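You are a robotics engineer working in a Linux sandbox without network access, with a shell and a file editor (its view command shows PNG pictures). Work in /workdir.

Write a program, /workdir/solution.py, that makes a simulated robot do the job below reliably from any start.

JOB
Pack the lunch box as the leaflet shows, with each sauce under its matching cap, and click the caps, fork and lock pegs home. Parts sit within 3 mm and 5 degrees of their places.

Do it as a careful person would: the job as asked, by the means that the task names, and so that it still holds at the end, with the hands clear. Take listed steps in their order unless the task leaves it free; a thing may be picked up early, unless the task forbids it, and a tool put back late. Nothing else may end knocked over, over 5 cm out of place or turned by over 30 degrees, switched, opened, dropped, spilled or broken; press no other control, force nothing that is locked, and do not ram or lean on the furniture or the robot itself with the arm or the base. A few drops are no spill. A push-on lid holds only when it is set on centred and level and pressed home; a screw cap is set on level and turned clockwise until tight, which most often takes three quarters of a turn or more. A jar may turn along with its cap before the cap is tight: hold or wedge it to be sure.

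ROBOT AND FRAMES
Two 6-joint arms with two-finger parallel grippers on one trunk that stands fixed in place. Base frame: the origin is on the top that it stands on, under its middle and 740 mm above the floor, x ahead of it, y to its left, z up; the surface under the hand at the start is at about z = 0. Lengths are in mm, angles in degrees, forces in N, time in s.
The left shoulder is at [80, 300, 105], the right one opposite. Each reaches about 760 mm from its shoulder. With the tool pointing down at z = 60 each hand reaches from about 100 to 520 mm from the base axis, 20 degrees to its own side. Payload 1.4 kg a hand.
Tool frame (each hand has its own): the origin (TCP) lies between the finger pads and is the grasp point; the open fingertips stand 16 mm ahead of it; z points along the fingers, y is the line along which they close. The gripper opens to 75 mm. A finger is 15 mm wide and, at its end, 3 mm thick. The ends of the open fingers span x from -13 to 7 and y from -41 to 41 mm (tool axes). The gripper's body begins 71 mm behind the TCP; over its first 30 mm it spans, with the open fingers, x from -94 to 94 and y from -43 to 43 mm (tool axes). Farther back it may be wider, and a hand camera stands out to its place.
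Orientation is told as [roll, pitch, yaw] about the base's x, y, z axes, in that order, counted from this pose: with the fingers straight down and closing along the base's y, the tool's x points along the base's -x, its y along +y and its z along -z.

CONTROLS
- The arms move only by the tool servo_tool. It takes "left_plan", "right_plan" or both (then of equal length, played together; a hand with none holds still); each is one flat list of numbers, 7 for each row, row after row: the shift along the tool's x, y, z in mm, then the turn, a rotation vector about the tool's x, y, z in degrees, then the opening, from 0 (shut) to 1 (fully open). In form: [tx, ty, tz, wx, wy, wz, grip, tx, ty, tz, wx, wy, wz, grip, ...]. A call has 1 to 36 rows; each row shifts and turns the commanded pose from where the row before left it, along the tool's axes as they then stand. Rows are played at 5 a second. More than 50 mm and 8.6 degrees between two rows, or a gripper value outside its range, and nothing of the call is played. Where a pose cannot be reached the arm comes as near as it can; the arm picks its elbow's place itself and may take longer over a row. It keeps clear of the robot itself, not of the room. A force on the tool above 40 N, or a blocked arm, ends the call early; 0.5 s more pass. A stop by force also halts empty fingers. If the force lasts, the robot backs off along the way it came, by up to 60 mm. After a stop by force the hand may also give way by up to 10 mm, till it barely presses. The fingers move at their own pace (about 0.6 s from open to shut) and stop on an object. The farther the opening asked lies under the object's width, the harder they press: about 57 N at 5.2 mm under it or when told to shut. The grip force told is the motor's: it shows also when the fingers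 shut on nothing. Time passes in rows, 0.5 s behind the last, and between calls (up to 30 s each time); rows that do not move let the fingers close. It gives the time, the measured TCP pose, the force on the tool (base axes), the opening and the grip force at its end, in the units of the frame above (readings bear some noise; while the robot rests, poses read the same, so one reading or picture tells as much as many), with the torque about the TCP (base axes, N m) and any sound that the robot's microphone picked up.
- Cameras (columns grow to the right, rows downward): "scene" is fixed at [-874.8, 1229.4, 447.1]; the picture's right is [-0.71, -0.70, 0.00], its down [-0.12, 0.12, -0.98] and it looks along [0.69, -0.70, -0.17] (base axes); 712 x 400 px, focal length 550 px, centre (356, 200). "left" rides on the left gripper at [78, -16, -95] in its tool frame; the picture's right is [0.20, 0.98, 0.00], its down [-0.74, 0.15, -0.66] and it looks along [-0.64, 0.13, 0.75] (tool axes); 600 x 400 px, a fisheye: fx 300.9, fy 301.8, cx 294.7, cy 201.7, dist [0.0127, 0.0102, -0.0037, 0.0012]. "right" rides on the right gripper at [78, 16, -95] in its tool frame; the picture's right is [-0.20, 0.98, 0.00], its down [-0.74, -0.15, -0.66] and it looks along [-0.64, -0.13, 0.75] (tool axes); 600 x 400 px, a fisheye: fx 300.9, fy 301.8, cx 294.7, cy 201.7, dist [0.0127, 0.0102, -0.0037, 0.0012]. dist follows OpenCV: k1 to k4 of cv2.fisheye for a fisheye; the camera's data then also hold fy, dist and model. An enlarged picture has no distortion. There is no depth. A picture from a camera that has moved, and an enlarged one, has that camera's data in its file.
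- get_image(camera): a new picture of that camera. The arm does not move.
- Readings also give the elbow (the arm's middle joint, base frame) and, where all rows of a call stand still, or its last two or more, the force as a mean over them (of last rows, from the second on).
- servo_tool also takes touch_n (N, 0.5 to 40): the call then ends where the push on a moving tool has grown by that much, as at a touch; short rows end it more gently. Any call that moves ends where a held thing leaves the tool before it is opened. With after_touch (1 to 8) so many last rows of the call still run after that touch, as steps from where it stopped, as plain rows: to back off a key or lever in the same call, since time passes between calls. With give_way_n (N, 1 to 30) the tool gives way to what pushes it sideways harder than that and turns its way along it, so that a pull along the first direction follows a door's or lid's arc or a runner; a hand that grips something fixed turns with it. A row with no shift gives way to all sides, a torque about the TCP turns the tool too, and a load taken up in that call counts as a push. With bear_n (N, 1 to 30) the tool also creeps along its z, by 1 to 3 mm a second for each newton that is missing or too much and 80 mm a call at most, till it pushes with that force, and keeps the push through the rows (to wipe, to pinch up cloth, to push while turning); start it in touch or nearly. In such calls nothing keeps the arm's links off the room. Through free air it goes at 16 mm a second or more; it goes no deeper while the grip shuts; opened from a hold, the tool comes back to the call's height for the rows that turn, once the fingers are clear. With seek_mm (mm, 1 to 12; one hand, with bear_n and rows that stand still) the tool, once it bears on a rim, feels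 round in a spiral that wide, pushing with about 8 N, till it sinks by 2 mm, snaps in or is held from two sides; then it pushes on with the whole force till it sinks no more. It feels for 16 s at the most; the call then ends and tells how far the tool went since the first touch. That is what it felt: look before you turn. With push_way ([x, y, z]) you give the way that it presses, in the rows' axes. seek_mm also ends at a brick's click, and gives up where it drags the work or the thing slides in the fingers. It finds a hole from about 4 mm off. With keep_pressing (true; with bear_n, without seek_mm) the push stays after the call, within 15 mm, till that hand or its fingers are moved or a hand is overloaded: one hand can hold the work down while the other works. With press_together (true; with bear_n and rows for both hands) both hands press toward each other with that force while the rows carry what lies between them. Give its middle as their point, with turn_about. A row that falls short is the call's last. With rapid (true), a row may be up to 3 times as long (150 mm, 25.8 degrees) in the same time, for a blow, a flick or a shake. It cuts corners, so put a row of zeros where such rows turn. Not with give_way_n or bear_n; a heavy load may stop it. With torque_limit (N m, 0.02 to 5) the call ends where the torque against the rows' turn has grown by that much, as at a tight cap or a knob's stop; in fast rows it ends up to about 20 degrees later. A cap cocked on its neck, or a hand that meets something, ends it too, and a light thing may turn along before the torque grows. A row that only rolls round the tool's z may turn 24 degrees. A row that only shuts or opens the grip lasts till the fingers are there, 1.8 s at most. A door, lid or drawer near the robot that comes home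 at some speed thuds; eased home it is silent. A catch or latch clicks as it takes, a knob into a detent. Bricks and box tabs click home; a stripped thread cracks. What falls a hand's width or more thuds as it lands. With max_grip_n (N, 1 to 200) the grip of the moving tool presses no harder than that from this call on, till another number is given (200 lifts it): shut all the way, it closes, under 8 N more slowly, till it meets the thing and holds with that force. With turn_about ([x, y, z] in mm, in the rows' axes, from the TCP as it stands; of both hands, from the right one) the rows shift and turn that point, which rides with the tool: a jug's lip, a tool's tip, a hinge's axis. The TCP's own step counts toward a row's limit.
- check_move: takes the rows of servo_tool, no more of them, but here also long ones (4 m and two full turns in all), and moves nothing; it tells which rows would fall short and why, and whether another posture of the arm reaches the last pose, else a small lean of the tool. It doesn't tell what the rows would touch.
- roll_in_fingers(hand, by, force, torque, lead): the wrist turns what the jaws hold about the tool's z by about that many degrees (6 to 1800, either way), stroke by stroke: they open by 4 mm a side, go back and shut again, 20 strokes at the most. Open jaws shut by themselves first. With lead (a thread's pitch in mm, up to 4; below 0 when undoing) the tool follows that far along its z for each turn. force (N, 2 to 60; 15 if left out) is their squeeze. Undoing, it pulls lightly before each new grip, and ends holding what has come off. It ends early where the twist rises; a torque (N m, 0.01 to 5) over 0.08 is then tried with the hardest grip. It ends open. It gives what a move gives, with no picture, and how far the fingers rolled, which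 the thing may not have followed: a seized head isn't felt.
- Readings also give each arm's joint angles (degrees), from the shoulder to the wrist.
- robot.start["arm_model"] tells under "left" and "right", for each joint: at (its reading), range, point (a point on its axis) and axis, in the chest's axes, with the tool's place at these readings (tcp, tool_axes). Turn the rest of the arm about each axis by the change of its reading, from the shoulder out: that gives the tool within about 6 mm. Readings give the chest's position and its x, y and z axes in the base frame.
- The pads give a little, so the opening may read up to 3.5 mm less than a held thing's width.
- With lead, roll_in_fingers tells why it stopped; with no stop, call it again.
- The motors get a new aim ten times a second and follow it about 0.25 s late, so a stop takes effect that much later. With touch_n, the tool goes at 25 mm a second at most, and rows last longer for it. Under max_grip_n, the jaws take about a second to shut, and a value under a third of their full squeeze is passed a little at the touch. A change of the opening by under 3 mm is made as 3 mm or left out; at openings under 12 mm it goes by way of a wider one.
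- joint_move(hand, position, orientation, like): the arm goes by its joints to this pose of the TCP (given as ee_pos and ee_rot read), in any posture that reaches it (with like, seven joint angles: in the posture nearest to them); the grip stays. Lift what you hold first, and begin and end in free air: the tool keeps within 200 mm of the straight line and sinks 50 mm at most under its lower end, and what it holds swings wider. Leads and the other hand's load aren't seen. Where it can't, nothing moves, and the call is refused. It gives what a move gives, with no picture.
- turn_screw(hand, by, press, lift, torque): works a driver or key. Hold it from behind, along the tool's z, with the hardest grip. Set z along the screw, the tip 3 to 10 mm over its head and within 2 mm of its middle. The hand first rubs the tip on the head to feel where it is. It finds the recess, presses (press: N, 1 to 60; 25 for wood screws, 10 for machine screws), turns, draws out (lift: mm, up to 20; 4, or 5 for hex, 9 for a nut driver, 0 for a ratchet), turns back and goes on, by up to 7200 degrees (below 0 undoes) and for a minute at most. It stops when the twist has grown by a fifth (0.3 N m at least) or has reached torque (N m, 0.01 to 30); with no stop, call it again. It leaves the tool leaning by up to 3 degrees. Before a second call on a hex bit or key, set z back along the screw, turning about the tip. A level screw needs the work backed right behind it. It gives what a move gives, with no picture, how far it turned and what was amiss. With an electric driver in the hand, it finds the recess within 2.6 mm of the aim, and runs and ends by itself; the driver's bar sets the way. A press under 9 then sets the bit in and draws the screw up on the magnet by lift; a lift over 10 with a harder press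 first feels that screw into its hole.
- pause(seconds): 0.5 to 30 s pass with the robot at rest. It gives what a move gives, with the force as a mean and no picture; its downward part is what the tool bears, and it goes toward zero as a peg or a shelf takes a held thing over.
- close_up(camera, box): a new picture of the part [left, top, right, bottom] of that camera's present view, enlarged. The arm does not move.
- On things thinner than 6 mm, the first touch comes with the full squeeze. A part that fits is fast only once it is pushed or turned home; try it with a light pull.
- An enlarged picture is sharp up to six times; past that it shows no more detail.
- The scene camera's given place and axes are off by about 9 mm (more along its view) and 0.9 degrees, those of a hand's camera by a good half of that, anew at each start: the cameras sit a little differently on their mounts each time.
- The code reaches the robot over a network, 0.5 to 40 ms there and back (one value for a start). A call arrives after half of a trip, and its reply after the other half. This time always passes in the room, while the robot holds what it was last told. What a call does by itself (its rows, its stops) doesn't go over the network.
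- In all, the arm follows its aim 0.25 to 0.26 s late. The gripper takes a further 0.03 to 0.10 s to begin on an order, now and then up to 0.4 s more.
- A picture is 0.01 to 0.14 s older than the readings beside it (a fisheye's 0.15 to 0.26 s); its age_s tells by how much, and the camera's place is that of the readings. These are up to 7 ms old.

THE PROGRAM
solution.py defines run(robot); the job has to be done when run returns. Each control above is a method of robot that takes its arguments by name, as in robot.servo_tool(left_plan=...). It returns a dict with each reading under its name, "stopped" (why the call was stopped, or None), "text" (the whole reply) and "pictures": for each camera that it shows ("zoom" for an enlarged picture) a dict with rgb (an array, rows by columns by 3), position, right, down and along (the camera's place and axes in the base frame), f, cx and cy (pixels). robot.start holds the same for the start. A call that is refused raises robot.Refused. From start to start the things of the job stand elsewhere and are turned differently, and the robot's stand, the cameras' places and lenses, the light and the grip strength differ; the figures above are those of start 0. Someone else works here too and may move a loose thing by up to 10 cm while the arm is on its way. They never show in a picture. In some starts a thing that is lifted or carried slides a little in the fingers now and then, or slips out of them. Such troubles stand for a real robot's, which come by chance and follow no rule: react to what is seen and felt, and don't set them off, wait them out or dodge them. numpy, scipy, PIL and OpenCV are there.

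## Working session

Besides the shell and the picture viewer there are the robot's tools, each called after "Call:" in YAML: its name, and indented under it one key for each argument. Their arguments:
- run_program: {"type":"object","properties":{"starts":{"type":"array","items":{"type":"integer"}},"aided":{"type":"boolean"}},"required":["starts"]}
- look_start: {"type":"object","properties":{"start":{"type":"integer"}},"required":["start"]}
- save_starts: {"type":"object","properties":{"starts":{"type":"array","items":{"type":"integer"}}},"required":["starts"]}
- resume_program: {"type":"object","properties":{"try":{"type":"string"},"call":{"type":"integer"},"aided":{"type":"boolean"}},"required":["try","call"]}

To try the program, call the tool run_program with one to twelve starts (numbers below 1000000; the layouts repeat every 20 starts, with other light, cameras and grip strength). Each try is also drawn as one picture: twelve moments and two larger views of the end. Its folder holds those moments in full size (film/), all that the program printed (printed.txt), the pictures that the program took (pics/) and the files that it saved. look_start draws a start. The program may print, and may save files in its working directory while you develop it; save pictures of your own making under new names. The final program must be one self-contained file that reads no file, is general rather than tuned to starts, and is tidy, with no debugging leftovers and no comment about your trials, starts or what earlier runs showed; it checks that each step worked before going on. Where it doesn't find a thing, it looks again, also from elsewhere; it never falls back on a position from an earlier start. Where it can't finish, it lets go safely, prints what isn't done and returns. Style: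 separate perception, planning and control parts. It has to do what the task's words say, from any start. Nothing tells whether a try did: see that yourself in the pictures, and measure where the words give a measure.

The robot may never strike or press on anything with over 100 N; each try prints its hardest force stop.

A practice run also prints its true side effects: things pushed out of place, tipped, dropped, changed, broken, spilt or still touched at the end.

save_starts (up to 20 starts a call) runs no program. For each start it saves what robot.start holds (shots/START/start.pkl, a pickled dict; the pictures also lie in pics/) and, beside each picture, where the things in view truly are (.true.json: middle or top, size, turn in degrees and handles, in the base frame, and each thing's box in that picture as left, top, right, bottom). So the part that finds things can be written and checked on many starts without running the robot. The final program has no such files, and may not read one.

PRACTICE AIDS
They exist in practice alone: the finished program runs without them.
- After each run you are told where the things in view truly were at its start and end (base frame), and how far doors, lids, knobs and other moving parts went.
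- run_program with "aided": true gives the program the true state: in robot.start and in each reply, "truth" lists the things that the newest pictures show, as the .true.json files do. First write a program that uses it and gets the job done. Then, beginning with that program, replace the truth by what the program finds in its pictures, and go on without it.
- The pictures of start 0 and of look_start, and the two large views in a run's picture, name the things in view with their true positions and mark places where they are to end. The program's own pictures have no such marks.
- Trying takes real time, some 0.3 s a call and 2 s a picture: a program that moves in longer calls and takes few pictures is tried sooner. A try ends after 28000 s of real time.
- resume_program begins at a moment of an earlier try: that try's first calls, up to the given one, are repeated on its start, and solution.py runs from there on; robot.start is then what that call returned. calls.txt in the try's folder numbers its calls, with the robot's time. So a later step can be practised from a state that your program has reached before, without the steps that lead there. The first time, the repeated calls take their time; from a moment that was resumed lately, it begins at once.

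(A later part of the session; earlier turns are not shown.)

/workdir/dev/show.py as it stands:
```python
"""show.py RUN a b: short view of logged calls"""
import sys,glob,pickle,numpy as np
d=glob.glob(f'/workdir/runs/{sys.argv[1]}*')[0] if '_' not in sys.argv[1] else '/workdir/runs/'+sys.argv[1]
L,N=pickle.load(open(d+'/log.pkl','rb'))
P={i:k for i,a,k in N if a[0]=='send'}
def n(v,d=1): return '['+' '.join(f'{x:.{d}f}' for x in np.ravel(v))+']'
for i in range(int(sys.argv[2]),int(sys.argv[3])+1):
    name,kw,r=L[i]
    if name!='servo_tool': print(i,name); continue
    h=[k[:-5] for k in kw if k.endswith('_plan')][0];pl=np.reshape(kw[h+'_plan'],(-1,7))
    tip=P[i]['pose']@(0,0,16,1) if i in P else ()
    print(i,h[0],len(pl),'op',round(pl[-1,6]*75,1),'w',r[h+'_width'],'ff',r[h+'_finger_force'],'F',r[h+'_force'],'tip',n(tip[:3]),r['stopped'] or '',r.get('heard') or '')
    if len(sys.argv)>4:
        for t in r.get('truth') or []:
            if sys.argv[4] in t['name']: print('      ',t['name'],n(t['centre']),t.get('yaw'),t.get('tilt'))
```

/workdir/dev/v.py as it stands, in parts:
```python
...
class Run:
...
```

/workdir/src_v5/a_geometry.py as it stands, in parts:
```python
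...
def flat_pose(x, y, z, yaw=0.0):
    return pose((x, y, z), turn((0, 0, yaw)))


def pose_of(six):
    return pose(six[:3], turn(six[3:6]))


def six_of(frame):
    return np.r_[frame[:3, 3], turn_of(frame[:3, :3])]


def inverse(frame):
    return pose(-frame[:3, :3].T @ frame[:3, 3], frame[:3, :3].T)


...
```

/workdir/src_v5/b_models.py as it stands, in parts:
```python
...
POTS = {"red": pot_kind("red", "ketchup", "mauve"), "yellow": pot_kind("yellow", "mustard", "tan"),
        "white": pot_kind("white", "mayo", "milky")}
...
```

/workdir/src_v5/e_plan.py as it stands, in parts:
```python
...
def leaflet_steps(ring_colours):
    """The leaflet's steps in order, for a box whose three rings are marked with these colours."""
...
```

```bash
cd /workdir; python3 dev/sc.py 042; sed -n '/^\[3@/,/^\[4@/p' runs/042_start22/trace.txt | cut -c1-150 | head -50; echo; sed -n '/^\[0@/,/^\[1@/p' runs/042_start24/trace.txt | cut -c1-150 | head -50; cat dev/tru.py dev/dsc.py | head -50
```

```text
042_start20 ice(0,-1,0|0,0) wrap(0,-1,0|0,0) long(0,0,0|0,0) short(0,0,0|0,0) ketchup(1,0,0|0,0) mustard(0,-1,0|0,0) mayo(0,0,0|0,0) shaker(0,0,0|0,0) lid(0,0,0|0,0) redC(1,0,0|0,0) yellowC(0,-1,0|0,0) whiteC(-1,0,1|0,0) fork(0,-1,0|0,0) peg+(0,0,0|0,1) peg-(0,0,0|0,1)
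042_start21 ice(0,-1,0|0,0) wrap(-2,1,0|1,0) long(0,0,0|1,0) short(1,0,0|0,0) ketchup(1,0,0|0,0) mustard(0,0,0|0,0) mayo(1,0,0|0,0) shaker(1,1,0|0,0) lid(0,0,0|0,0) redC(1,0,0|0,0) yellowC(0,0,0|0,0) whiteC(1,0,0|0,0) fork(0,0,0|1,0) peg+(-1,0,0|0,0) peg-(1,0,0|0,1)
042_start22 ice(-1,0,0|0,0) wrap(-1,0,0|0,0) long(-1,0,0|0,0) short(0,0,0|0,0) ketchup(-1,-1,0|0,0) mustard(0,-1,0|0,0) mayo(0,0,0|0,0) shaker(0,0,0|0,0) lid(-1,-1,0|0,0) redC(-1,-1,0|0,0) yellowC(0,-1,0|0,0) whiteC(0,0,0|0,0) fork(0,0,0|1,0) peg+(-2,0,0|0,0) peg-(0,0,0|0,0)
042_start24 ice(1,-1,0|0,0) wrap(-1,0,0|0,0) long(-1,0,0|0,0) short(0,0,0|0,0) ketchup(-1,1,0|0,0) mustard(-1,0,0|0,0) mayo(-1,0,0|0,0) shaker(0,0,0|0,0) lid(-1,0,0|0,0) redC(-1,0,0|0,0) yellowC(-1,0,0|0,0) whiteC(0,-1,1|0,0) fork(0,0,0|-1,0) peg+(0,0,0|0,0) peg-(-1,0,0|0,0)
042_start25 ice(0,0,0|1,0) wrap(-1,2,0|0,0) long(0,1,0|1,0) short(1,1,0|1,0) ketchup(0,-1,0|0,0) mustard(0,0,0|0,0) mayo(0,1,0|0,0) shaker(1,1,0|0,0) lid(1,0,0|0,0) redC(0,-1,0|0,0) yellowC(0,0,0|0,0) whiteC(0,1,1|0,0) fork(1,1,0|0,0) peg+(0,1,0|0,0) peg-(1,1,0|0,1)
042_start26 !!ice(2,-1,4|0,3) !!wrap(1,-1,4|0,3) long(1,0,0|0,0) short(0,0,0|0,0) ketchup(-1,0,0|0,0) mustard(1,0,0|0,0) mayo(0,0,0|0,0) shaker(1,-1,0|0,0) lid(0,0,0|0,0) redC(-1,0,0|0,0) yellowC(1,0,0|0,0) whiteC(0,0,0|0,0) fork(-1,0,0|0,0) peg+(0,0,0|0,0) peg-(0,0,0|0,1)
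[3@185] short divider@192 left 0.91/195 yaw -89 lean 12 roll 0 w 11.2 F 26.9
  see@196 0.98/138 0.97/378 0.97/378 chg [-1.1 0.9 2.4 1.1 0.6 0.2] off [1.0 2.1 80.9 0.0 -0.7 -0.1]
  see@200 0.96/138 0.97/373 0.97/373 chg [-0.1 -0.0 0.1 0.0 -0.1 0.0] off [0.6 0.2 66.1 0.1 -0.3 0.1]
  down@205 [-0.6 -2.4 62.8 -1.1 0.1 -0.1] F [-0.2, -1.6, 2.6] 
  see@206 0.99/141 0.96/365 0.96/365 chg [-0.0 -0.1 0.1 -0.0 -0.2 0.0] off [-0.4 -2.6 63.0 -1.2 0.2 -0.1]
TROUBLE@206 the short divider does not go in
[3@209]   see@211 0.98/138 0.96/379 0.96/379 chg [-0.1 -0.1 0.1 -0.1 0.1 0.0] off [-0.1 0.2 75.3 -0.0 0.0 0.2]
  see@215 0.98/137 0.97/367 0.97/367 chg [-0.0 -0.0 -0.0 -0.0 -0.0 -0.0] off [0.3 0.5 67.0 0.1 -0.1 -0.0]
  down@220 [-0.3 -2.4 62.4 -1.0 0.2 -0.2] F [0.5, -0.2, 4.3] 
  see@221 0.98/138 0.97/370 0.97/370 chg [0.2 -0.1 -0.1 -0.1 -0.3 0.0] off [-0.3 -2.7 62.7 -1.3 0.2 -0.2]
TROUBLE@221 the short divider does not go in
[3@224]   see@226 0.94/133 0.97/381 0.97/381 chg [-0.1 -0.1 0.1 -0.1 0.1 0.0] off [-0.4 -0.1 76.4 0.0 0.1 -0.2]
  see@230 1.00/141 0.97/372 0.97/372 chg [0.0 -0.0 0.0 0.0 -0.0 -0.0] off [-0.1 1.6 63.7 0.3 0.0 0.2]
  see@236 0.98/137 0.97/366 0.97/366 chg [-0.0 -0.0 0.0 -0.0 0.0 0.0] off [-0.5 -3.2 67.5 -0.3 0.0 0.2]
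  see@241 0.98/137 0.96/371 0.96/371 chg [0.0 -0.1 0.0 -0.0 0.0 -0.0] off [0.1 0.3 66.0 -0.1 -0.0 0.1]
  down@245 [-0.3 -0.1 62.6 -0.5 0.2 -0.0] F [0.4, 1.3, 7.3] 
  see@246 0.99/141 0.97/365 0.97/365 chg [0.1 -0.1 -0.0 -0.1 -0.1 -0.0] off [-0.0 -0.6 63.0 -0.7 0.2 0.1]
TROUBLE@246 the short divider does not go in
[3@249]   see@251 0.98/139 0.94/371 0.94/371 chg [0.0 -0.0 0.0 -0.0 -0.1 0.0] off [0.1 1.2 73.9 0.1 0.0 -0.1]
  see@255 0.99/139 0.96/370 0.96/370 chg [0.0 -0.0 0.1 -0.0 -0.0 -0.0] off [-0.5 0.6 65.0 0.1 -0.0 -0.1]
  down@261 [-0.2 0.9 54.1 -0.6 0.1 -0.0] F [1.2, 0.4, 4.5] 
  see@262 1.00/138 0.95/359 0.95/359 chg [0.1 -0.0 0.0 -0.0 0.0 -0.0] off [-0.7 0.8 54.3 -0.6 0.1 -0.1]
TROUBLE@262 the short divider does not go in
[3@265]   see@267 0.95/136 0.98/393 0.98/393 chg [-0.0 -0.1 0.0 -0.1 -0.1 -0.0] off [-1.3 0.3 77.6 -0.6 0.1 -0.0]
  see@271 0.99/139 0.97/371 0.97/371 chg [-0.0 -0.0 0.0 -0.0 0.0 -0.0] off [1.5 1.0 64.0 0.7 -0.1 0.2]
  see@276 1.00/141 0.96/370 0.96/370 chg [-0.0 -0.1 0.1 -0.1 -0.0 -0.0] off [-0.2 0.2 66.1 -0.1 -0.2 -0.1]
  down@288 [-0.4 -0.3 1.5 0.1 -0.1 0.1] F [-0.1, 0.0, 3.6] 
  set@293 short divider True 0.92/152 [0.6 1.1 0.7] 
[4@293] ketchup pot@302 left 0.93/111 yaw -30 lean 18 roll -0 w 34.9 F 14.4

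[0@42] drag left -> [188.9 -39.9] 105
ice pack@70 left 0.84/236 yaw 91 lean 6 roll 0 w 29.6 F 21.8
  see@74 0.69/154 0.99/466 0.99/466 chg [1.9 0.2 1.0 0.5 1.1 0.6] off [-4.0 1.2 76.3 -0.7 -1.0 0.5]
  see@85 0.92/177 0.93/267 0.93/267 chg [-2.1 -0.3 -0.3 -0.0 -0.7 -0.3] off [4.2 0.8 11.9 0.1 -0.5 -0.6]
  see@88 0.78/148 1.00/272 1.00/272 chg [-0.0 -0.1 0.0 -0.1 -0.1 -0.0] off [-1.7 1.2 10.3 -0.1 0.9 -0.1]
  see@94 0.81/145 1.00/279 1.00/279 chg [-1.9 -0.7 2.0 -1.0 -0.4 -0.2] off [2.3 0.3 11.0 1.0 0.4 -0.0]
  down@100 [-2.8 0.4 5.2 -0.1 0.9 -0.0] F [0.5, 0.6, 3.1] 
  see@101 0.69/128 1.00/201 1.00/201 chg [0.5 0.1 -0.3 0.4 -0.2 0.4] off [-3.3 0.1 5.4 -0.4 1.1 0.4]
TROUBLE@101 the ice pack does not go in
[0@104]   see@106 0.70/133 0.99/467 0.99/467 chg [3.5 0.8 -1.4 0.1 0.9 0.3] off [-3.3 0.4 75.4 -0.3 -0.8 0.3]
  see@117 0.94/175 0.90/245 0.90/245 chg [-1.7 -0.2 -0.5 0.5 -1.3 -0.5] off [3.2 0.5 10.6 -0.4 1.2 -0.1]
  see@123 0.78/147 1.00/230 1.00/230 chg [0.0 -0.0 -0.0 0.2 -0.1 -0.1] off [-0.4 0.5 8.3 -0.1 -0.2 0.0]
  down@129 [-0.9 0.9 3.5 -0.1 0.4 -0.1] F [-0.2, 0.0, 1.8] 
  see@130 0.93/175 1.00/218 1.00/218 chg [0.1 -0.0 -0.2 0.3 -0.7 -0.1] off [-1.5 0.8 4.0 -0.4 1.1 -0.1]
TROUBLE@130 the ice pack does not go in
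[0@133]   see@135 0.76/151 0.99/458 0.99/458 chg [1.9 0.9 -1.7 0.6 0.5 0.2] off [-1.5 -0.0 75.8 -0.9 -0.4 0.1]
  see@148 0.79/152 1.00/245 1.00/245 chg [-1.8 -0.7 1.5 -0.3 -0.9 -0.3] off [1.0 0.4 14.1 0.3 1.0 -0.2]
  see@151 0.90/177 1.00/240 1.00/240 chg [0.0 -0.1 0.2 0.1 -0.1 -0.0] off [-0.1 -0.4 10.6 -0.1 0.1 0.0]
  down@154 [-1.8 -0.2 3.0 0.0 0.5 0.0] F [0.0, -0.4, 4.9] 
  see@155 0.93/178 1.00/215 1.00/215 chg [0.3 0.0 -0.3 0.4 -1.1 0.3] off [-1.8 -0.1 2.9 -0.4 1.6 0.4]
TROUBLE@155 the ice pack does not go in
[0@158]   see@160 0.76/146 0.99/469 0.99/469 chg [1.1 0.5 -0.3 0.2 -0.0 0.0] off [-2.2 -0.2 77.2 -0.3 0.1 0.1]
  see@173 0.88/171 1.00/250 1.00/250 chg [-0.9 -0.4 0.6 -0.2 -0.9 -0.3] off [0.6 0.4 11.1 0.2 1.0 0.0]
  down@178 [-0.1 -0.4 0.7 -0.1 0.3 0.0] F [-0.4, -0.4, 0.3] 
  set@183 ice pack True 0.63/231 [0.8 1.0 1.2] 
[1@183] wrap@195 left 0.77/325 yaw 91 lean 6 roll 0 w 30.8 F 3.2
"""tru.py RUN name idx...: true pose in the box's frame"""
import sys,glob,pickle,numpy as np
d=glob.glob(f'/workdir/runs/{sys.argv[1]}*')[0] if '_' not in sys.argv[1] else '/workdir/runs/'+sys.argv[1]
L,N=pickle.load(open(d+'/log.pkl','rb'))
for i in map(int,sys.argv[3:]):
    tr=L[i][2].get('truth') or []
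    box=[t for j in range(i+1) for t in L[j][2].get('truth') or [] if t['name']=='lunch box'][-1]
    a=np.radians(box['yaw']);Rm=np.array([[np.cos(a),np.sin(a)],[-np.sin(a),np.cos(a)]])
    for t in tr:
        if sys.argv[2] in t['name']: print(i,t['name'],np.r_[Rm@(np.array(t['centre'][:2])-box['centre'][:2]),t['centre'][2]].round(1),round(t['yaw']-box['yaw']),t.get('tilt'))
"""dsc.py run...: tool drift in each descent after the last look (box axes approximated by tool axes)"""
from v import *
import re
for a in sys.argv[2:]:
  for d in sorted(glob.glob(f'/workdir/runs/{a}*')):
    L,N=pickle.load(open(d+'/log.pkl','rb'));S={i:(aa[1],k) for i,aa,k in N if aa[0]=='send'};step=None;last=None
    for line in open(d+'/trace.txt'):
        for m in re.finditer(r'\[(\d+)@',line): step=int(m[1])
        m=re.search(r'see@(\d+).*off \[(.*?)\]',line)
        if m: last=int(m[1]),m[2]
        m=re.search(r'down@(\d+) \[(.*?)\]',line)
        if m and str(step) in sys.argv[1].split(','):
            i0=max(i for i in S if i<last[0]);T0=S[i0][1]['pose'];out=[]
            for i in range(i0+1,int(m[1])+1):
                if i in S:
                    nm,k=S[i];dd=(k['pose']@PAD-T0@PAD)[:3,3];ax=turn((0,0,yaw_of(T0)))
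                    out.append(f"{(ax.T@dd).round(1)}F{L[i][2][nm+'_force'][2]:.0f}")
            print(d.split('/')[-1][4:],step,last[0],'off',' '.join(last[1].split()[:3]),'|',*out[-3:],'|',' '.join(m[2].split()[:3]))
```

```bash
cd /workdir && sed -n '/^\[0@/,/^\[2@/p' runs/042_start26/trace.txt | cut -c1-150 | head -50; grep "set@" runs/042_start26/trace.txt | grep wrap; cd dev; python3 v.py 042_start26 | awk '$1>60 && $1<175' | cut -c1-140
```

```text
[0@48] drag left -> [210.3 79.5] 136
ice pack@73 left 0.96/303 yaw -90 lean 0 roll -0 w 29.6 F 21.1
  see@77 0.90/168 0.99/481 0.99/481 chg [-0.3 -0.5 1.0 -1.2 -1.9 0.5] off [-1.0 -1.9 74.2 -1.9 -2.0 0.0]
  see@88 0.90/172 1.00/260 1.00/260 chg [0.5 0.2 0.4 -0.2 0.8 -0.3] off [1.0 0.2 10.4 0.1 -0.1 0.0]
  see@91 0.89/171 1.00/260 1.00/260 chg [0.5 0.2 0.4 -0.1 0.8 -0.3] off [-0.1 0.2 10.0 0.0 0.0 0.2]
  down@97 [0.2 0.4 1.7 0.1 -0.2 0.1] F [0.9, -0.2, 2.1] 
  set@106 ice pack True 0.85/198 [2.4 1.1 1.7] 
[1@106] wrap@115 left 0.81/350 yaw 90 lean -0 roll 0 w 31.0 F 3.5
  see@119 0.78/241 0.98/484 0.98/484 chg [-0.5 -0.1 1.1 -0.0 0.1 -0.1] off [-0.2 -1.8 59.7 -0.4 0.1 0.5]
  see@129 0.77/237 1.00/313 1.00/313 chg [0.4 0.1 -0.5 -0.0 0.5 -0.0] off [-0.7 0.8 6.9 0.2 -0.1 -0.1]
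  see@135 0.77/237 1.00/314 1.00/314 chg [0.2 0.2 -0.9 0.1 2.2 0.1] off [-0.7 0.2 5.6 -0.0 -2.0 -0.5]
  see@140 0.78/237 1.00/318 1.00/318 chg [0.0 0.1 -0.1 0.1 0.3 -0.0] off [0.4 -0.8 6.2 -0.1 0.0 0.0]
  down@144 [-0.0 1.0 2.5 0.3 -0.1 -0.0] F [-0.9, 0.0, 3.5] 
  set@149 wrap True 0.82/359 [0.5 1.6 1.6] 
[2@149] long divider@158 left 0.92/402 yaw 90 lean 12 roll 0 w 11.3 F 26.1
  set@149 wrap True 0.82/359 [0.5 1.6 1.6] 
  set@539 wrap True 0.90/184 [0.4 2.5 2.3] 
65 084_left.png lunch box:0.97 lunch box:0.96
68 088_left.png ice pack:0.92 ice pack:0.93
70 090_left.png ice pack:0.96 ice pack:0.97
77 099_left.png ice pack:0.90 ice pack:0.91 lunch box:0.99 lunch box:0.98
88 111_left.png ice pack:0.90 ice pack:0.82 lunch box:1.00 lunch box:1.00
91 114_left.png ice pack:0.89 ice pack:0.86 lunch box:1.00 lunch box:1.00
102 126_left.png lunch box:0.93 lunch box:0.93 ice pack:0.74 ice pack:0.81
104 128_left.png lunch box:0.97 lunch box:0.97 ice pack:0.82 ice pack:0.82
106 131_left.png lunch box:0.92 lunch box:0.93 ice pack:0.85 ice pack:0.87
108 133_left.png wrap:0.84 wrap:0.85
110 135_left.png wrap:0.81 wrap:0.82
119 145_left.png wrap:0.78 wrap:0.78 lunch box:0.98 lunch box:0.98
129 156_left.png wrap:0.77 wrap:0.77 lunch box:1.00 lunch box:1.00
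135 162_left.png wrap:0.75 wrap:0.77 lunch box:1.00 lunch box:1.00
140 168_left.png wrap:0.78 wrap:0.79 lunch box:1.00 lunch box:1.00
149 177_left.png lunch box:0.97 lunch box:0.98 wrap:0.82 wrap:0.83
152 181_left.png long divider:0.93 long divider:0.93
154 183_left.png long divider:0.92 long divider:0.93
162 192_left.png long divider:0.92 long divider:0.98 lunch box:0.96 lunch box:0.97
168 198_left.png long divider:0.95 long divider:0.94 lunch box:0.98 lunch box:0.97
```

```bash
cd /workdir/dev && python3 tru.py 042_start26 "ice" 70 77 88 91 102 104 106 119 149 162; python3 show.py 042_start26 91 101 | cut -c1-220; OMP_NUM_THREADS=1 python3 v.py 042_start26 91 102 104 106 c=2 s=1.3
```

```text
70 ice pack [ 101.2 -399.9   12. ] -226 0
77 ice pack [-0.7 39.6 91. ] -180 6
88 ice pack [ 2.1 41.  27. ] -180 8
91 ice pack [ 0.7 41.  27. ] -180 8
102 ice pack [ 1.4 41.7 16. ] -180 3
104 ice pack [ 1.4 41.7 16. ] -180 3
106 ice pack [ 1.4 41.7 16. ] -180 3
119 ice pack [ 1.4 41.7 16. ] -180 3
149 ice pack [ 1.4 41.7 16. ] -180 3
162 ice pack [ 1.4 41.7 16. ] -180 3
91 get_image
92 l 2 op 0.0 w 29.6 ff 20.7 F [-0.6, -0.4, -0.6] tip [181.2 49.7 20.0]  
93 l 2 op 0.0 w 29.6 ff 21.4 F [-0.7, 0.9, -0.9] tip [180.4 49.5 21.4]  
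94 l 2 op 0.0 w 29.6 ff 21.2 F [-0.5, 0.2, -1.3] tip [180.6 49.5 21.4]  
95 l 2 op 0.0 w 29.6 ff 21.5 F [-0.2, 0.2, -0.4] tip [180.0 50.8 20.0]  
96 l 3 op 0.0 w 29.6 ff 20.4 F [0.0, -0.6, 3.2] tip [180.3 49.9 18.8]  
97 l 3 op 0.0 w 29.6 ff 21.3 F [0.9, -0.2, 2.1] tip [180.3 49.8 14.6]  
98 l 2 op 0.0 w 29.6 ff 20.9 F [0.4, -0.4, 0.2] tip [180.2 49.9 14.7]  
99 l 2 op 36.0 w 35.7 ff 0.1 F [0.2, -0.2, 0.4] tip [180.1 50.0 14.2]  
100 l 10 op 36.0 w 35.7 ff 0.1 F [-0.5, -0.1, 0.0] tip [180.9 49.9 85.1]  
101 l 4 op 75.0 w 74.8 ff 0.0 F [0.7, -0.1, -0.5] tip [181.6 49.1 94.8]  
```

View /workdir/pics/m.png

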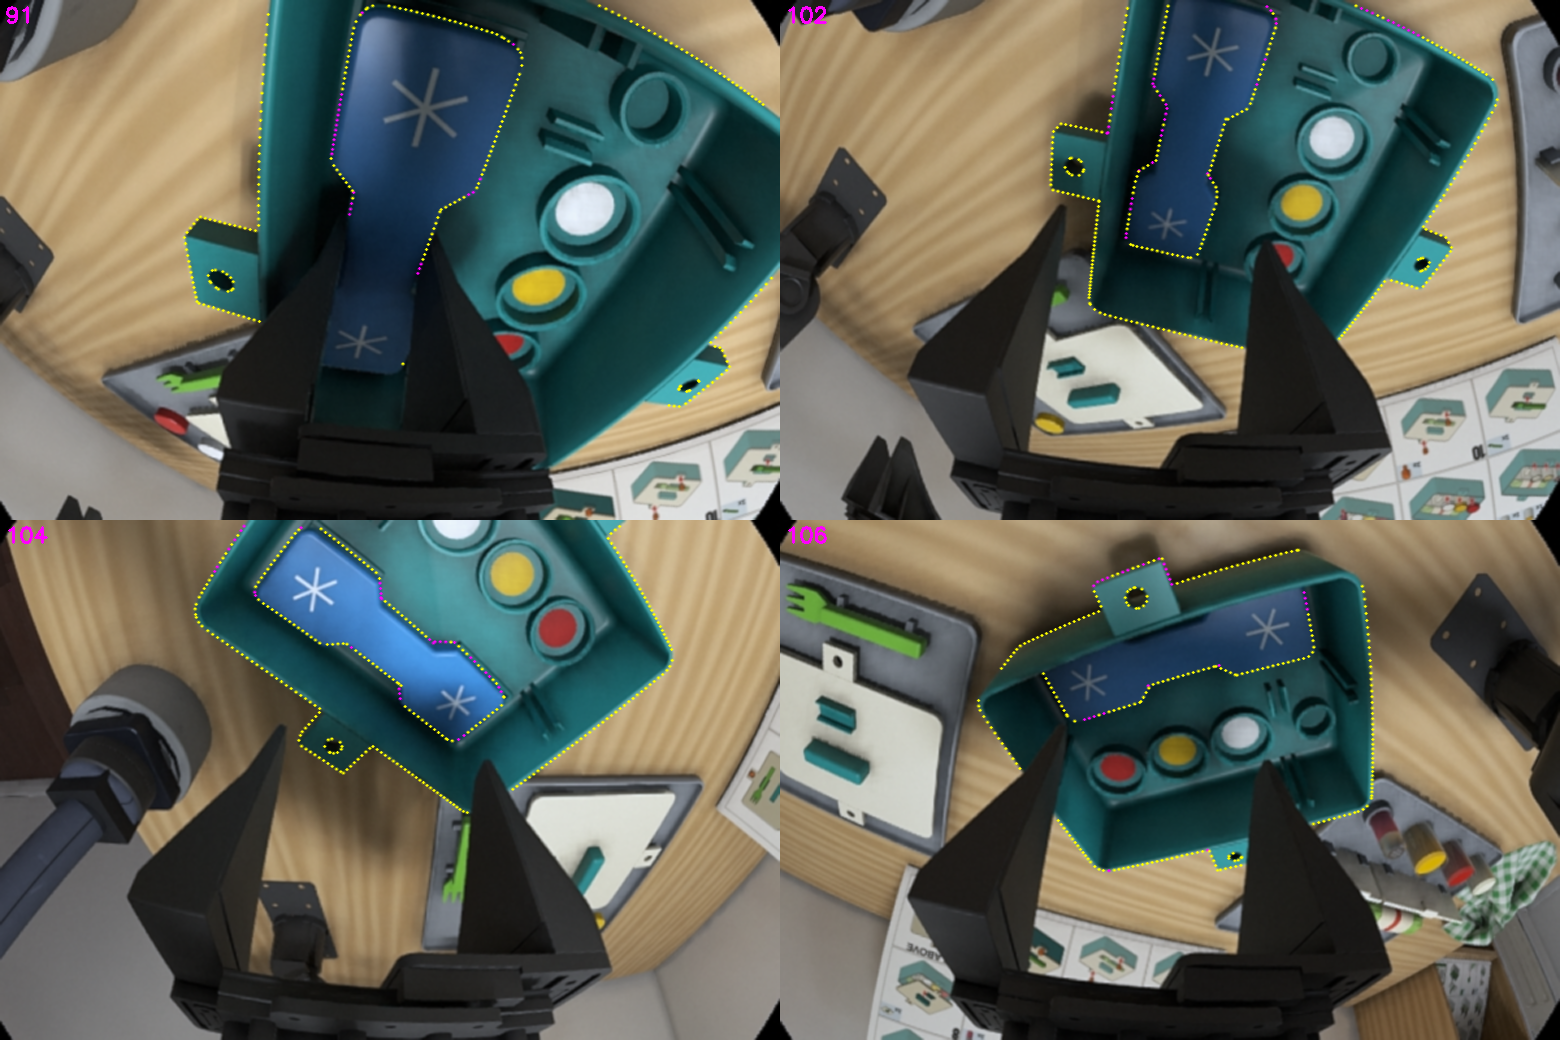

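```bash
cd /workdir/dev && cat > ice.py <<'EOF'
"""ice.py name runs: estimates of a part in the box's frame at each sighting after its first grasp, beside the truth"""
from v import *
import re
name=sys.argv[1];idx={'ice pack':0,'wrap':1}[name];seat=leaflet_steps(list(POTS))[idx].seat
for a in sys.argv[2:]:
  for d in sorted(glob.glob(f'/workdir/runs/{a}*')):
    if not os.path.exists(d+'/trace.txt'): continue
    R=Run(d.split('/')[-1]);out=[];box=None
    for i in sorted(R.S):
        ks=[k for n,k in R.S[i] if n==name and k['found'] and not k['held']]
        tr=R.L[i][2].get('truth') or []
        if not ks or not [1 for n,T in ks[0]['others'] if n=='lunch box']: continue
        bx=[T for n,T in ks[0]['others'] if n=='lunch box'][0]
        if np.linalg.norm((inverse(bx)@ks[0]['frame'])[:3,3]-seat[:3,3])>15: continue
        s=''
        for k in ks:
            e=inverse(seat)@inverse(bx)@k['frame']@pose_of(k['change'])
            if e[0,0]<0: e=e@flat_pose(0,0,0,180)
            v=six_of(e);s+=f" ({v[0]:.1f} {v[1]:.1f} {v[2]:.1f}|{v[3]:.1f} {v[4]:.1f}) {k['support']:.2f}"
        t=[t for t in tr if name in t['name']]
        print(d.split('/')[-1][4:],i,s,'true',t and (t[0]['centre'][2],t[0].get('tilt')))
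EOF
OMP_NUM_THREADS=1 python3 ice.py "ice pack" 034 035 036 037 038 041 042; python3 - <<'EOF'
from PIL import Image
import glob
ims=[Image.open(f).convert('RGB') for f in ['/workdir/runs/042_start26/pics/099_left.png','/workdir/runs/042_start26/pics/084_left.png']+[f for f in sorted(glob.glob('/workdir/runs/042_start26/pics/0[0-4]*.png')) if 'scene' not in f][8:12]]
W=Image.new('RGB',(1800,800))
for k,i in enumerate(ims): W.paste(i,(600*(k%3),400*(k//3)))
W.save('/workdir/pics/m.png')
EOF
```

```text
start6 89  (0.8 -0.2 1.7|0.4 -1.6) 0.71 (1.7 -0.3 3.9|-0.2 -2.0) 0.73 true (12.0, 0)
start7 94  (0.8 -0.0 2.0|0.3 -1.0) 0.60 (2.4 -0.4 8.4|0.2 -4.6) 0.67 true (12.0, 0)
start7 96  (4.2 -0.0 7.2|0.6 -2.1) 0.78 (4.2 -0.2 7.2|-0.0 -2.0) 0.79 true (12.0, 0)
start7 98  (4.1 -0.2 3.9|-0.5 -1.1) 0.70 (4.8 -0.1 4.3|-0.3 -1.0) 0.72 true (12.0, 0)
start7 138  (1.1 -0.3 -0.9|0.8 0.4) 0.77 (1.0 -0.3 -1.0|0.8 0.5) 0.77 true (12.0, 0)
start7 140  (-0.4 -0.4 -1.6|0.5 0.1) 0.80 (-0.5 -0.4 -1.8|0.4 0.0) 0.82 true (12.0, 0)
start7 156  (-0.4 2.3 -1.0|0.6 0.4) 0.62 (-0.7 2.3 -1.2|0.5 0.4) 0.64 true (12.0, 0)
start7 158  (-0.0 1.4 -1.2|0.6 0.3) 0.00 (-0.0 1.4 -1.2|0.6 0.3) 0.00 true (12.0, 0)
start7 172  (-0.4 2.9 -1.5|0.9 0.3) 0.17 (-0.9 19.2 -1.4|0.7 0.3) 0.74 true (12.0, 0)
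start7 222  (0.7 2.0 -0.3|1.0 -0.6) 0.85 (0.8 2.0 -0.5|1.1 -0.7) 0.83 true (12.0, 0)
start7 224  (-0.2 2.3 0.5|0.2 0.0) 0.91 (-0.5 2.3 0.8|0.1 0.1) 0.92 true (12.0, 0)
start7 241  (0.4 -1.1 0.2|0.2 -0.1) 0.12 (1.1 20.1 0.3|0.3 -0.1) 0.80 true (12.0, 0)
start7 287  (1.2 -0.5 1.1|0.3 -0.3) 0.82 (1.1 -0.5 1.0|0.4 -0.2) 0.83 true (12.0, 0)
start7 289  (1.2 -0.9 0.8|-0.3 -0.4) 0.88 (1.1 -1.0 0.8|-0.3 -0.5) 0.86 true (12.0, 0)
start8 87  (1.2 0.3 2.9|0.4 -1.3) 0.69 (1.8 0.4 4.6|1.0 -1.9) 0.77 true (12.0, 0)
start8 89  (-0.2 0.2 0.9|1.0 -0.7) 0.88 (-0.2 0.4 1.3|1.1 -1.2) 0.89 true (12.0, 0)
start8 91  (-0.4 0.1 0.5|1.1 -0.4) 0.89 (-0.5 0.1 0.4|1.1 -0.4) 0.89 true (12.0, 0)
start8 99  (-0.9 -0.6 -1.3|1.3 0.5) 0.93 (-0.9 -0.5 -1.3|1.8 0.6) 0.96 true (12.0, 0)
start10 131  (-3.1 -0.0 0.6|-0.8 1.6) 0.74 (-4.4 -0.4 2.9|-0.5 2.1) 0.80 true (16.0, 3)
start10 133  (-3.7 1.0 4.7|-0.7 0.6) 0.97 (-3.7 1.1 5.9|-0.5 0.8) 0.91 true (16.0, 3)
start10 135  (-1.2 0.3 3.3|-0.3 -0.9) 0.42 (-2.8 1.3 10.2|-0.3 -1.9) 0.64 true (16.0, 3)
start10 138  (-2.8 0.5 0.2|-0.7 1.4) 0.81 (-2.8 0.4 0.4|-0.7 1.4) 0.79 true (16.0, 3)
start10 140  (-4.0 0.6 2.6|0.2 2.2) 0.81 (-4.0 0.7 2.6|0.5 2.3) 0.80 true (16.0, 3)
start10 260  (0.0 -0.3 0.9|1.8 0.9) 0.73 (-0.3 -0.1 1.8|3.2 1.3) 0.77 true (12.0, 0)
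start7 101  (0.5 -0.2 0.0|0.2 -0.3) 0.84 (3.0 -0.1 5.2|0.4 -2.0) 0.89 true (12.0, 0)
start7 103  (0.8 -0.4 -0.9|0.6 0.2) 0.75 (2.8 -1.6 3.2|-0.1 -0.2) 0.79 true (12.0, 0)
start9 99  (-1.5 -0.5 3.3|0.3 2.1) 0.74 (-1.1 1.0 7.2|9.1 2.0) 0.90 true (19.0, 9)
start9 101  (-1.5 0.8 5.5|2.5 2.5) 0.71 (-1.3 0.9 6.7|8.3 2.5) 0.76 true (19.0, 9)
start9 103  (-0.9 0.6 3.5|1.1 1.3) 0.46 (-1.1 1.4 5.2|10.2 1.7) 0.54 true (19.0, 9)
start9 105  (-1.2 1.3 7.1|9.6 2.5) 0.88 (-1.2 1.3 7.1|9.5 2.5) 0.85 true (19.0, 9)
start9 107  (-1.0 1.2 7.1|9.7 2.5) 0.85 (-0.8 1.2 7.2|9.8 2.5) 0.85 true (19.0, 9)
start9 135  (-0.0 -0.8 0.7|0.1 -0.6) 0.87 (0.3 -0.8 1.4|0.1 -0.8) 0.87 true (12.0, 0)
start11 110  (-0.1 -0.6 0.0|0.0 0.1) 0.73 (-0.1 -0.6 0.1|0.0 0.0) 0.73 true (12.0, 0)
start12 136  (0.4 -0.7 0.2|0.2 0.0) 0.66 (0.8 -0.6 1.0|0.6 -0.2) 0.71 true (12.0, 0)
start13 100  (-0.2 -0.8 -0.6|-0.2 -0.2) 0.68 (0.0 -0.8 -1.0|-0.5 -0.3) 0.68 true (12.0, 0)
start14 139  (-0.3 -0.2 1.6|-0.5 -1.7) 0.71 (0.6 -0.3 4.0|-1.6 -2.3) 0.72 true (12.0, 0)
start15 102  (1.2 0.1 2.3|0.4 -1.1) 0.65 (2.4 -0.2 5.3|-1.1 -1.8) 0.74 true (12.0, 0)
start16 90  (0.3 1.7 1.4|6.4 -1.2) 0.81 (0.2 2.1 2.1|8.8 -1.0) 0.84 true (16.0, 9)
start16 92  (-0.0 2.0 2.1|3.3 0.2) 0.82 (-0.0 2.4 2.4|8.5 0.3) 0.85 true (16.0, 9)
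start16 94  (-0.9 1.1 1.2|2.6 0.2) 0.83 (-0.7 1.7 1.4|8.9 0.9) 0.85 true (16.0, 9)
start16 96  (-0.4 2.6 1.1|10.4 0.5) 0.91 (-0.4 2.7 1.2|10.5 0.4) 0.92 true (16.0, 9)
start16 98  (-0.3 2.0 1.8|10.4 -0.0) 0.87 (-0.3 2.0 1.8|10.4 -0.1) 0.85 true (16.0, 9)
start16 107  (-1.0 1.4 1.3|7.4 0.7) 0.90 (-1.0 1.4 0.7|9.0 1.3) 0.92 true (15.0, 9)
start16 109  (-0.1 2.1 2.1|3.3 0.2) 0.82 (-0.0 2.5 2.3|8.4 0.2) 0.91 true (15.0, 9)
start16 111  (0.5 1.2 1.0|2.8 -0.5) 0.75 (0.1 2.2 2.6|7.5 0.1) 0.81 true (15.0, 9)
start16 113  (-0.4 2.4 1.1|8.1 -1.4) 0.81 (-1.0 2.3 2.6|8.2 -0.9) 0.80 true (15.0, 9)
start16 115  (-0.8 1.5 2.8|8.5 -0.4) 0.78 (-0.7 1.4 2.8|8.3 -0.3) 0.76 true (15.0, 9)
start16 124  (-0.4 1.8 3.1|6.0 -0.4) 0.80 (-0.4 2.3 3.6|9.3 -0.2) 0.81 true (16.0, 9)
start16 126  (-0.2 2.0 2.2|3.8 0.0) 0.85 (-0.1 2.3 2.6|8.4 -0.0) 0.86 true (16.0, 9)
start16 128  (-0.9 1.1 0.9|3.3 0.2) 0.82 (-0.8 1.8 1.6|9.0 0.6) 0.90 true (16.0, 9)
start16 130  (-0.0 2.5 2.8|8.9 -0.4) 0.81 (0.1 2.5 3.0|9.0 -0.4) 0.82 true (16.0, 9)
start16 132  (-0.4 2.2 2.5|8.8 0.0) 0.94 (-0.4 2.2 2.4|8.8 0.1) 0.94 true (16.0, 9)
start16 162  (0.7 0.5 1.1|0.5 -1.3) 0.70 (0.8 0.6 1.6|1.0 -1.6) 0.70 true (12.0, 0)
start17 108  (-0.8 -0.5 -0.2|-0.1 -0.0) 0.87 (2.3 -0.3 5.9|-0.9 -1.9) 0.85 true (12.0, 0)
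start18 105  (0.4 -1.0 0.1|-0.1 0.6) 0.66 (2.5 -0.7 4.8|-1.6 -1.8) 0.69 true (12.0, 0)
start19 108  (0.9 -0.0 1.9|0.4 -1.2) 0.67 (2.3 -0.1 4.3|-0.5 -1.6) 0.68 true (12.0, 0)
start19 108  (-1.0 -1.4 -0.0|-0.8 -0.4) 0.75 (-1.1 -1.4 0.3|-1.2 -0.3) 0.73 true (12.0, 0)
start3 99  (0.3 -0.6 -0.4|0.2 0.1) 0.89 (0.2 -0.6 -0.5|0.4 0.1) 0.87 true (12.0, 0)
start20 103  (-0.0 -0.0 2.2|0.3 -0.9) 0.57 (1.8 -0.3 5.7|-0.6 -1.8) 0.56 true (12.0, 0)
start21 90  (0.9 0.1 1.7|-0.0 -1.6) 0.59 (2.6 0.1 5.4|-0.1 -2.5) 0.60 true (12.0, 0)
start21 92  (-0.0 -0.3 -0.7|0.6 -0.4) 0.79 (-0.0 -0.3 -0.6|1.0 -0.5) 0.78 true (12.0, 0)
start22 102  (-0.4 -0.2 -0.5|0.2 -0.3) 0.77 (-0.1 -0.1 -1.1|0.4 -0.5) 0.79 true (12.0, 0)
start24 183  (0.8 -0.3 1.1|-0.0 -0.9) 0.63 (1.2 -0.3 2.3|0.2 -1.4) 0.61 true (12.0, 0)
start25 97  (-0.5 -0.7 -0.2|0.6 0.2) 0.64 (1.2 0.3 5.0|1.4 -2.7) 0.68 true (12.0, 0)
start26 102  (1.3 -0.6 1.8|1.8 -1.9) 0.74 (4.4 -0.2 8.5|2.3 -4.0) 0.81 true (16.0, 3)
start26 104  (3.1 -0.9 2.7|0.7 -2.4) 0.82 (3.6 -2.0 6.0|-0.9 -4.1) 0.82 true (16.0, 3)
start26 106  (1.9 -1.6 1.1|-0.1 -1.7) 0.85 (1.8 -1.5 1.7|-0.3 -2.4) 0.87 true (16.0, 3)
```

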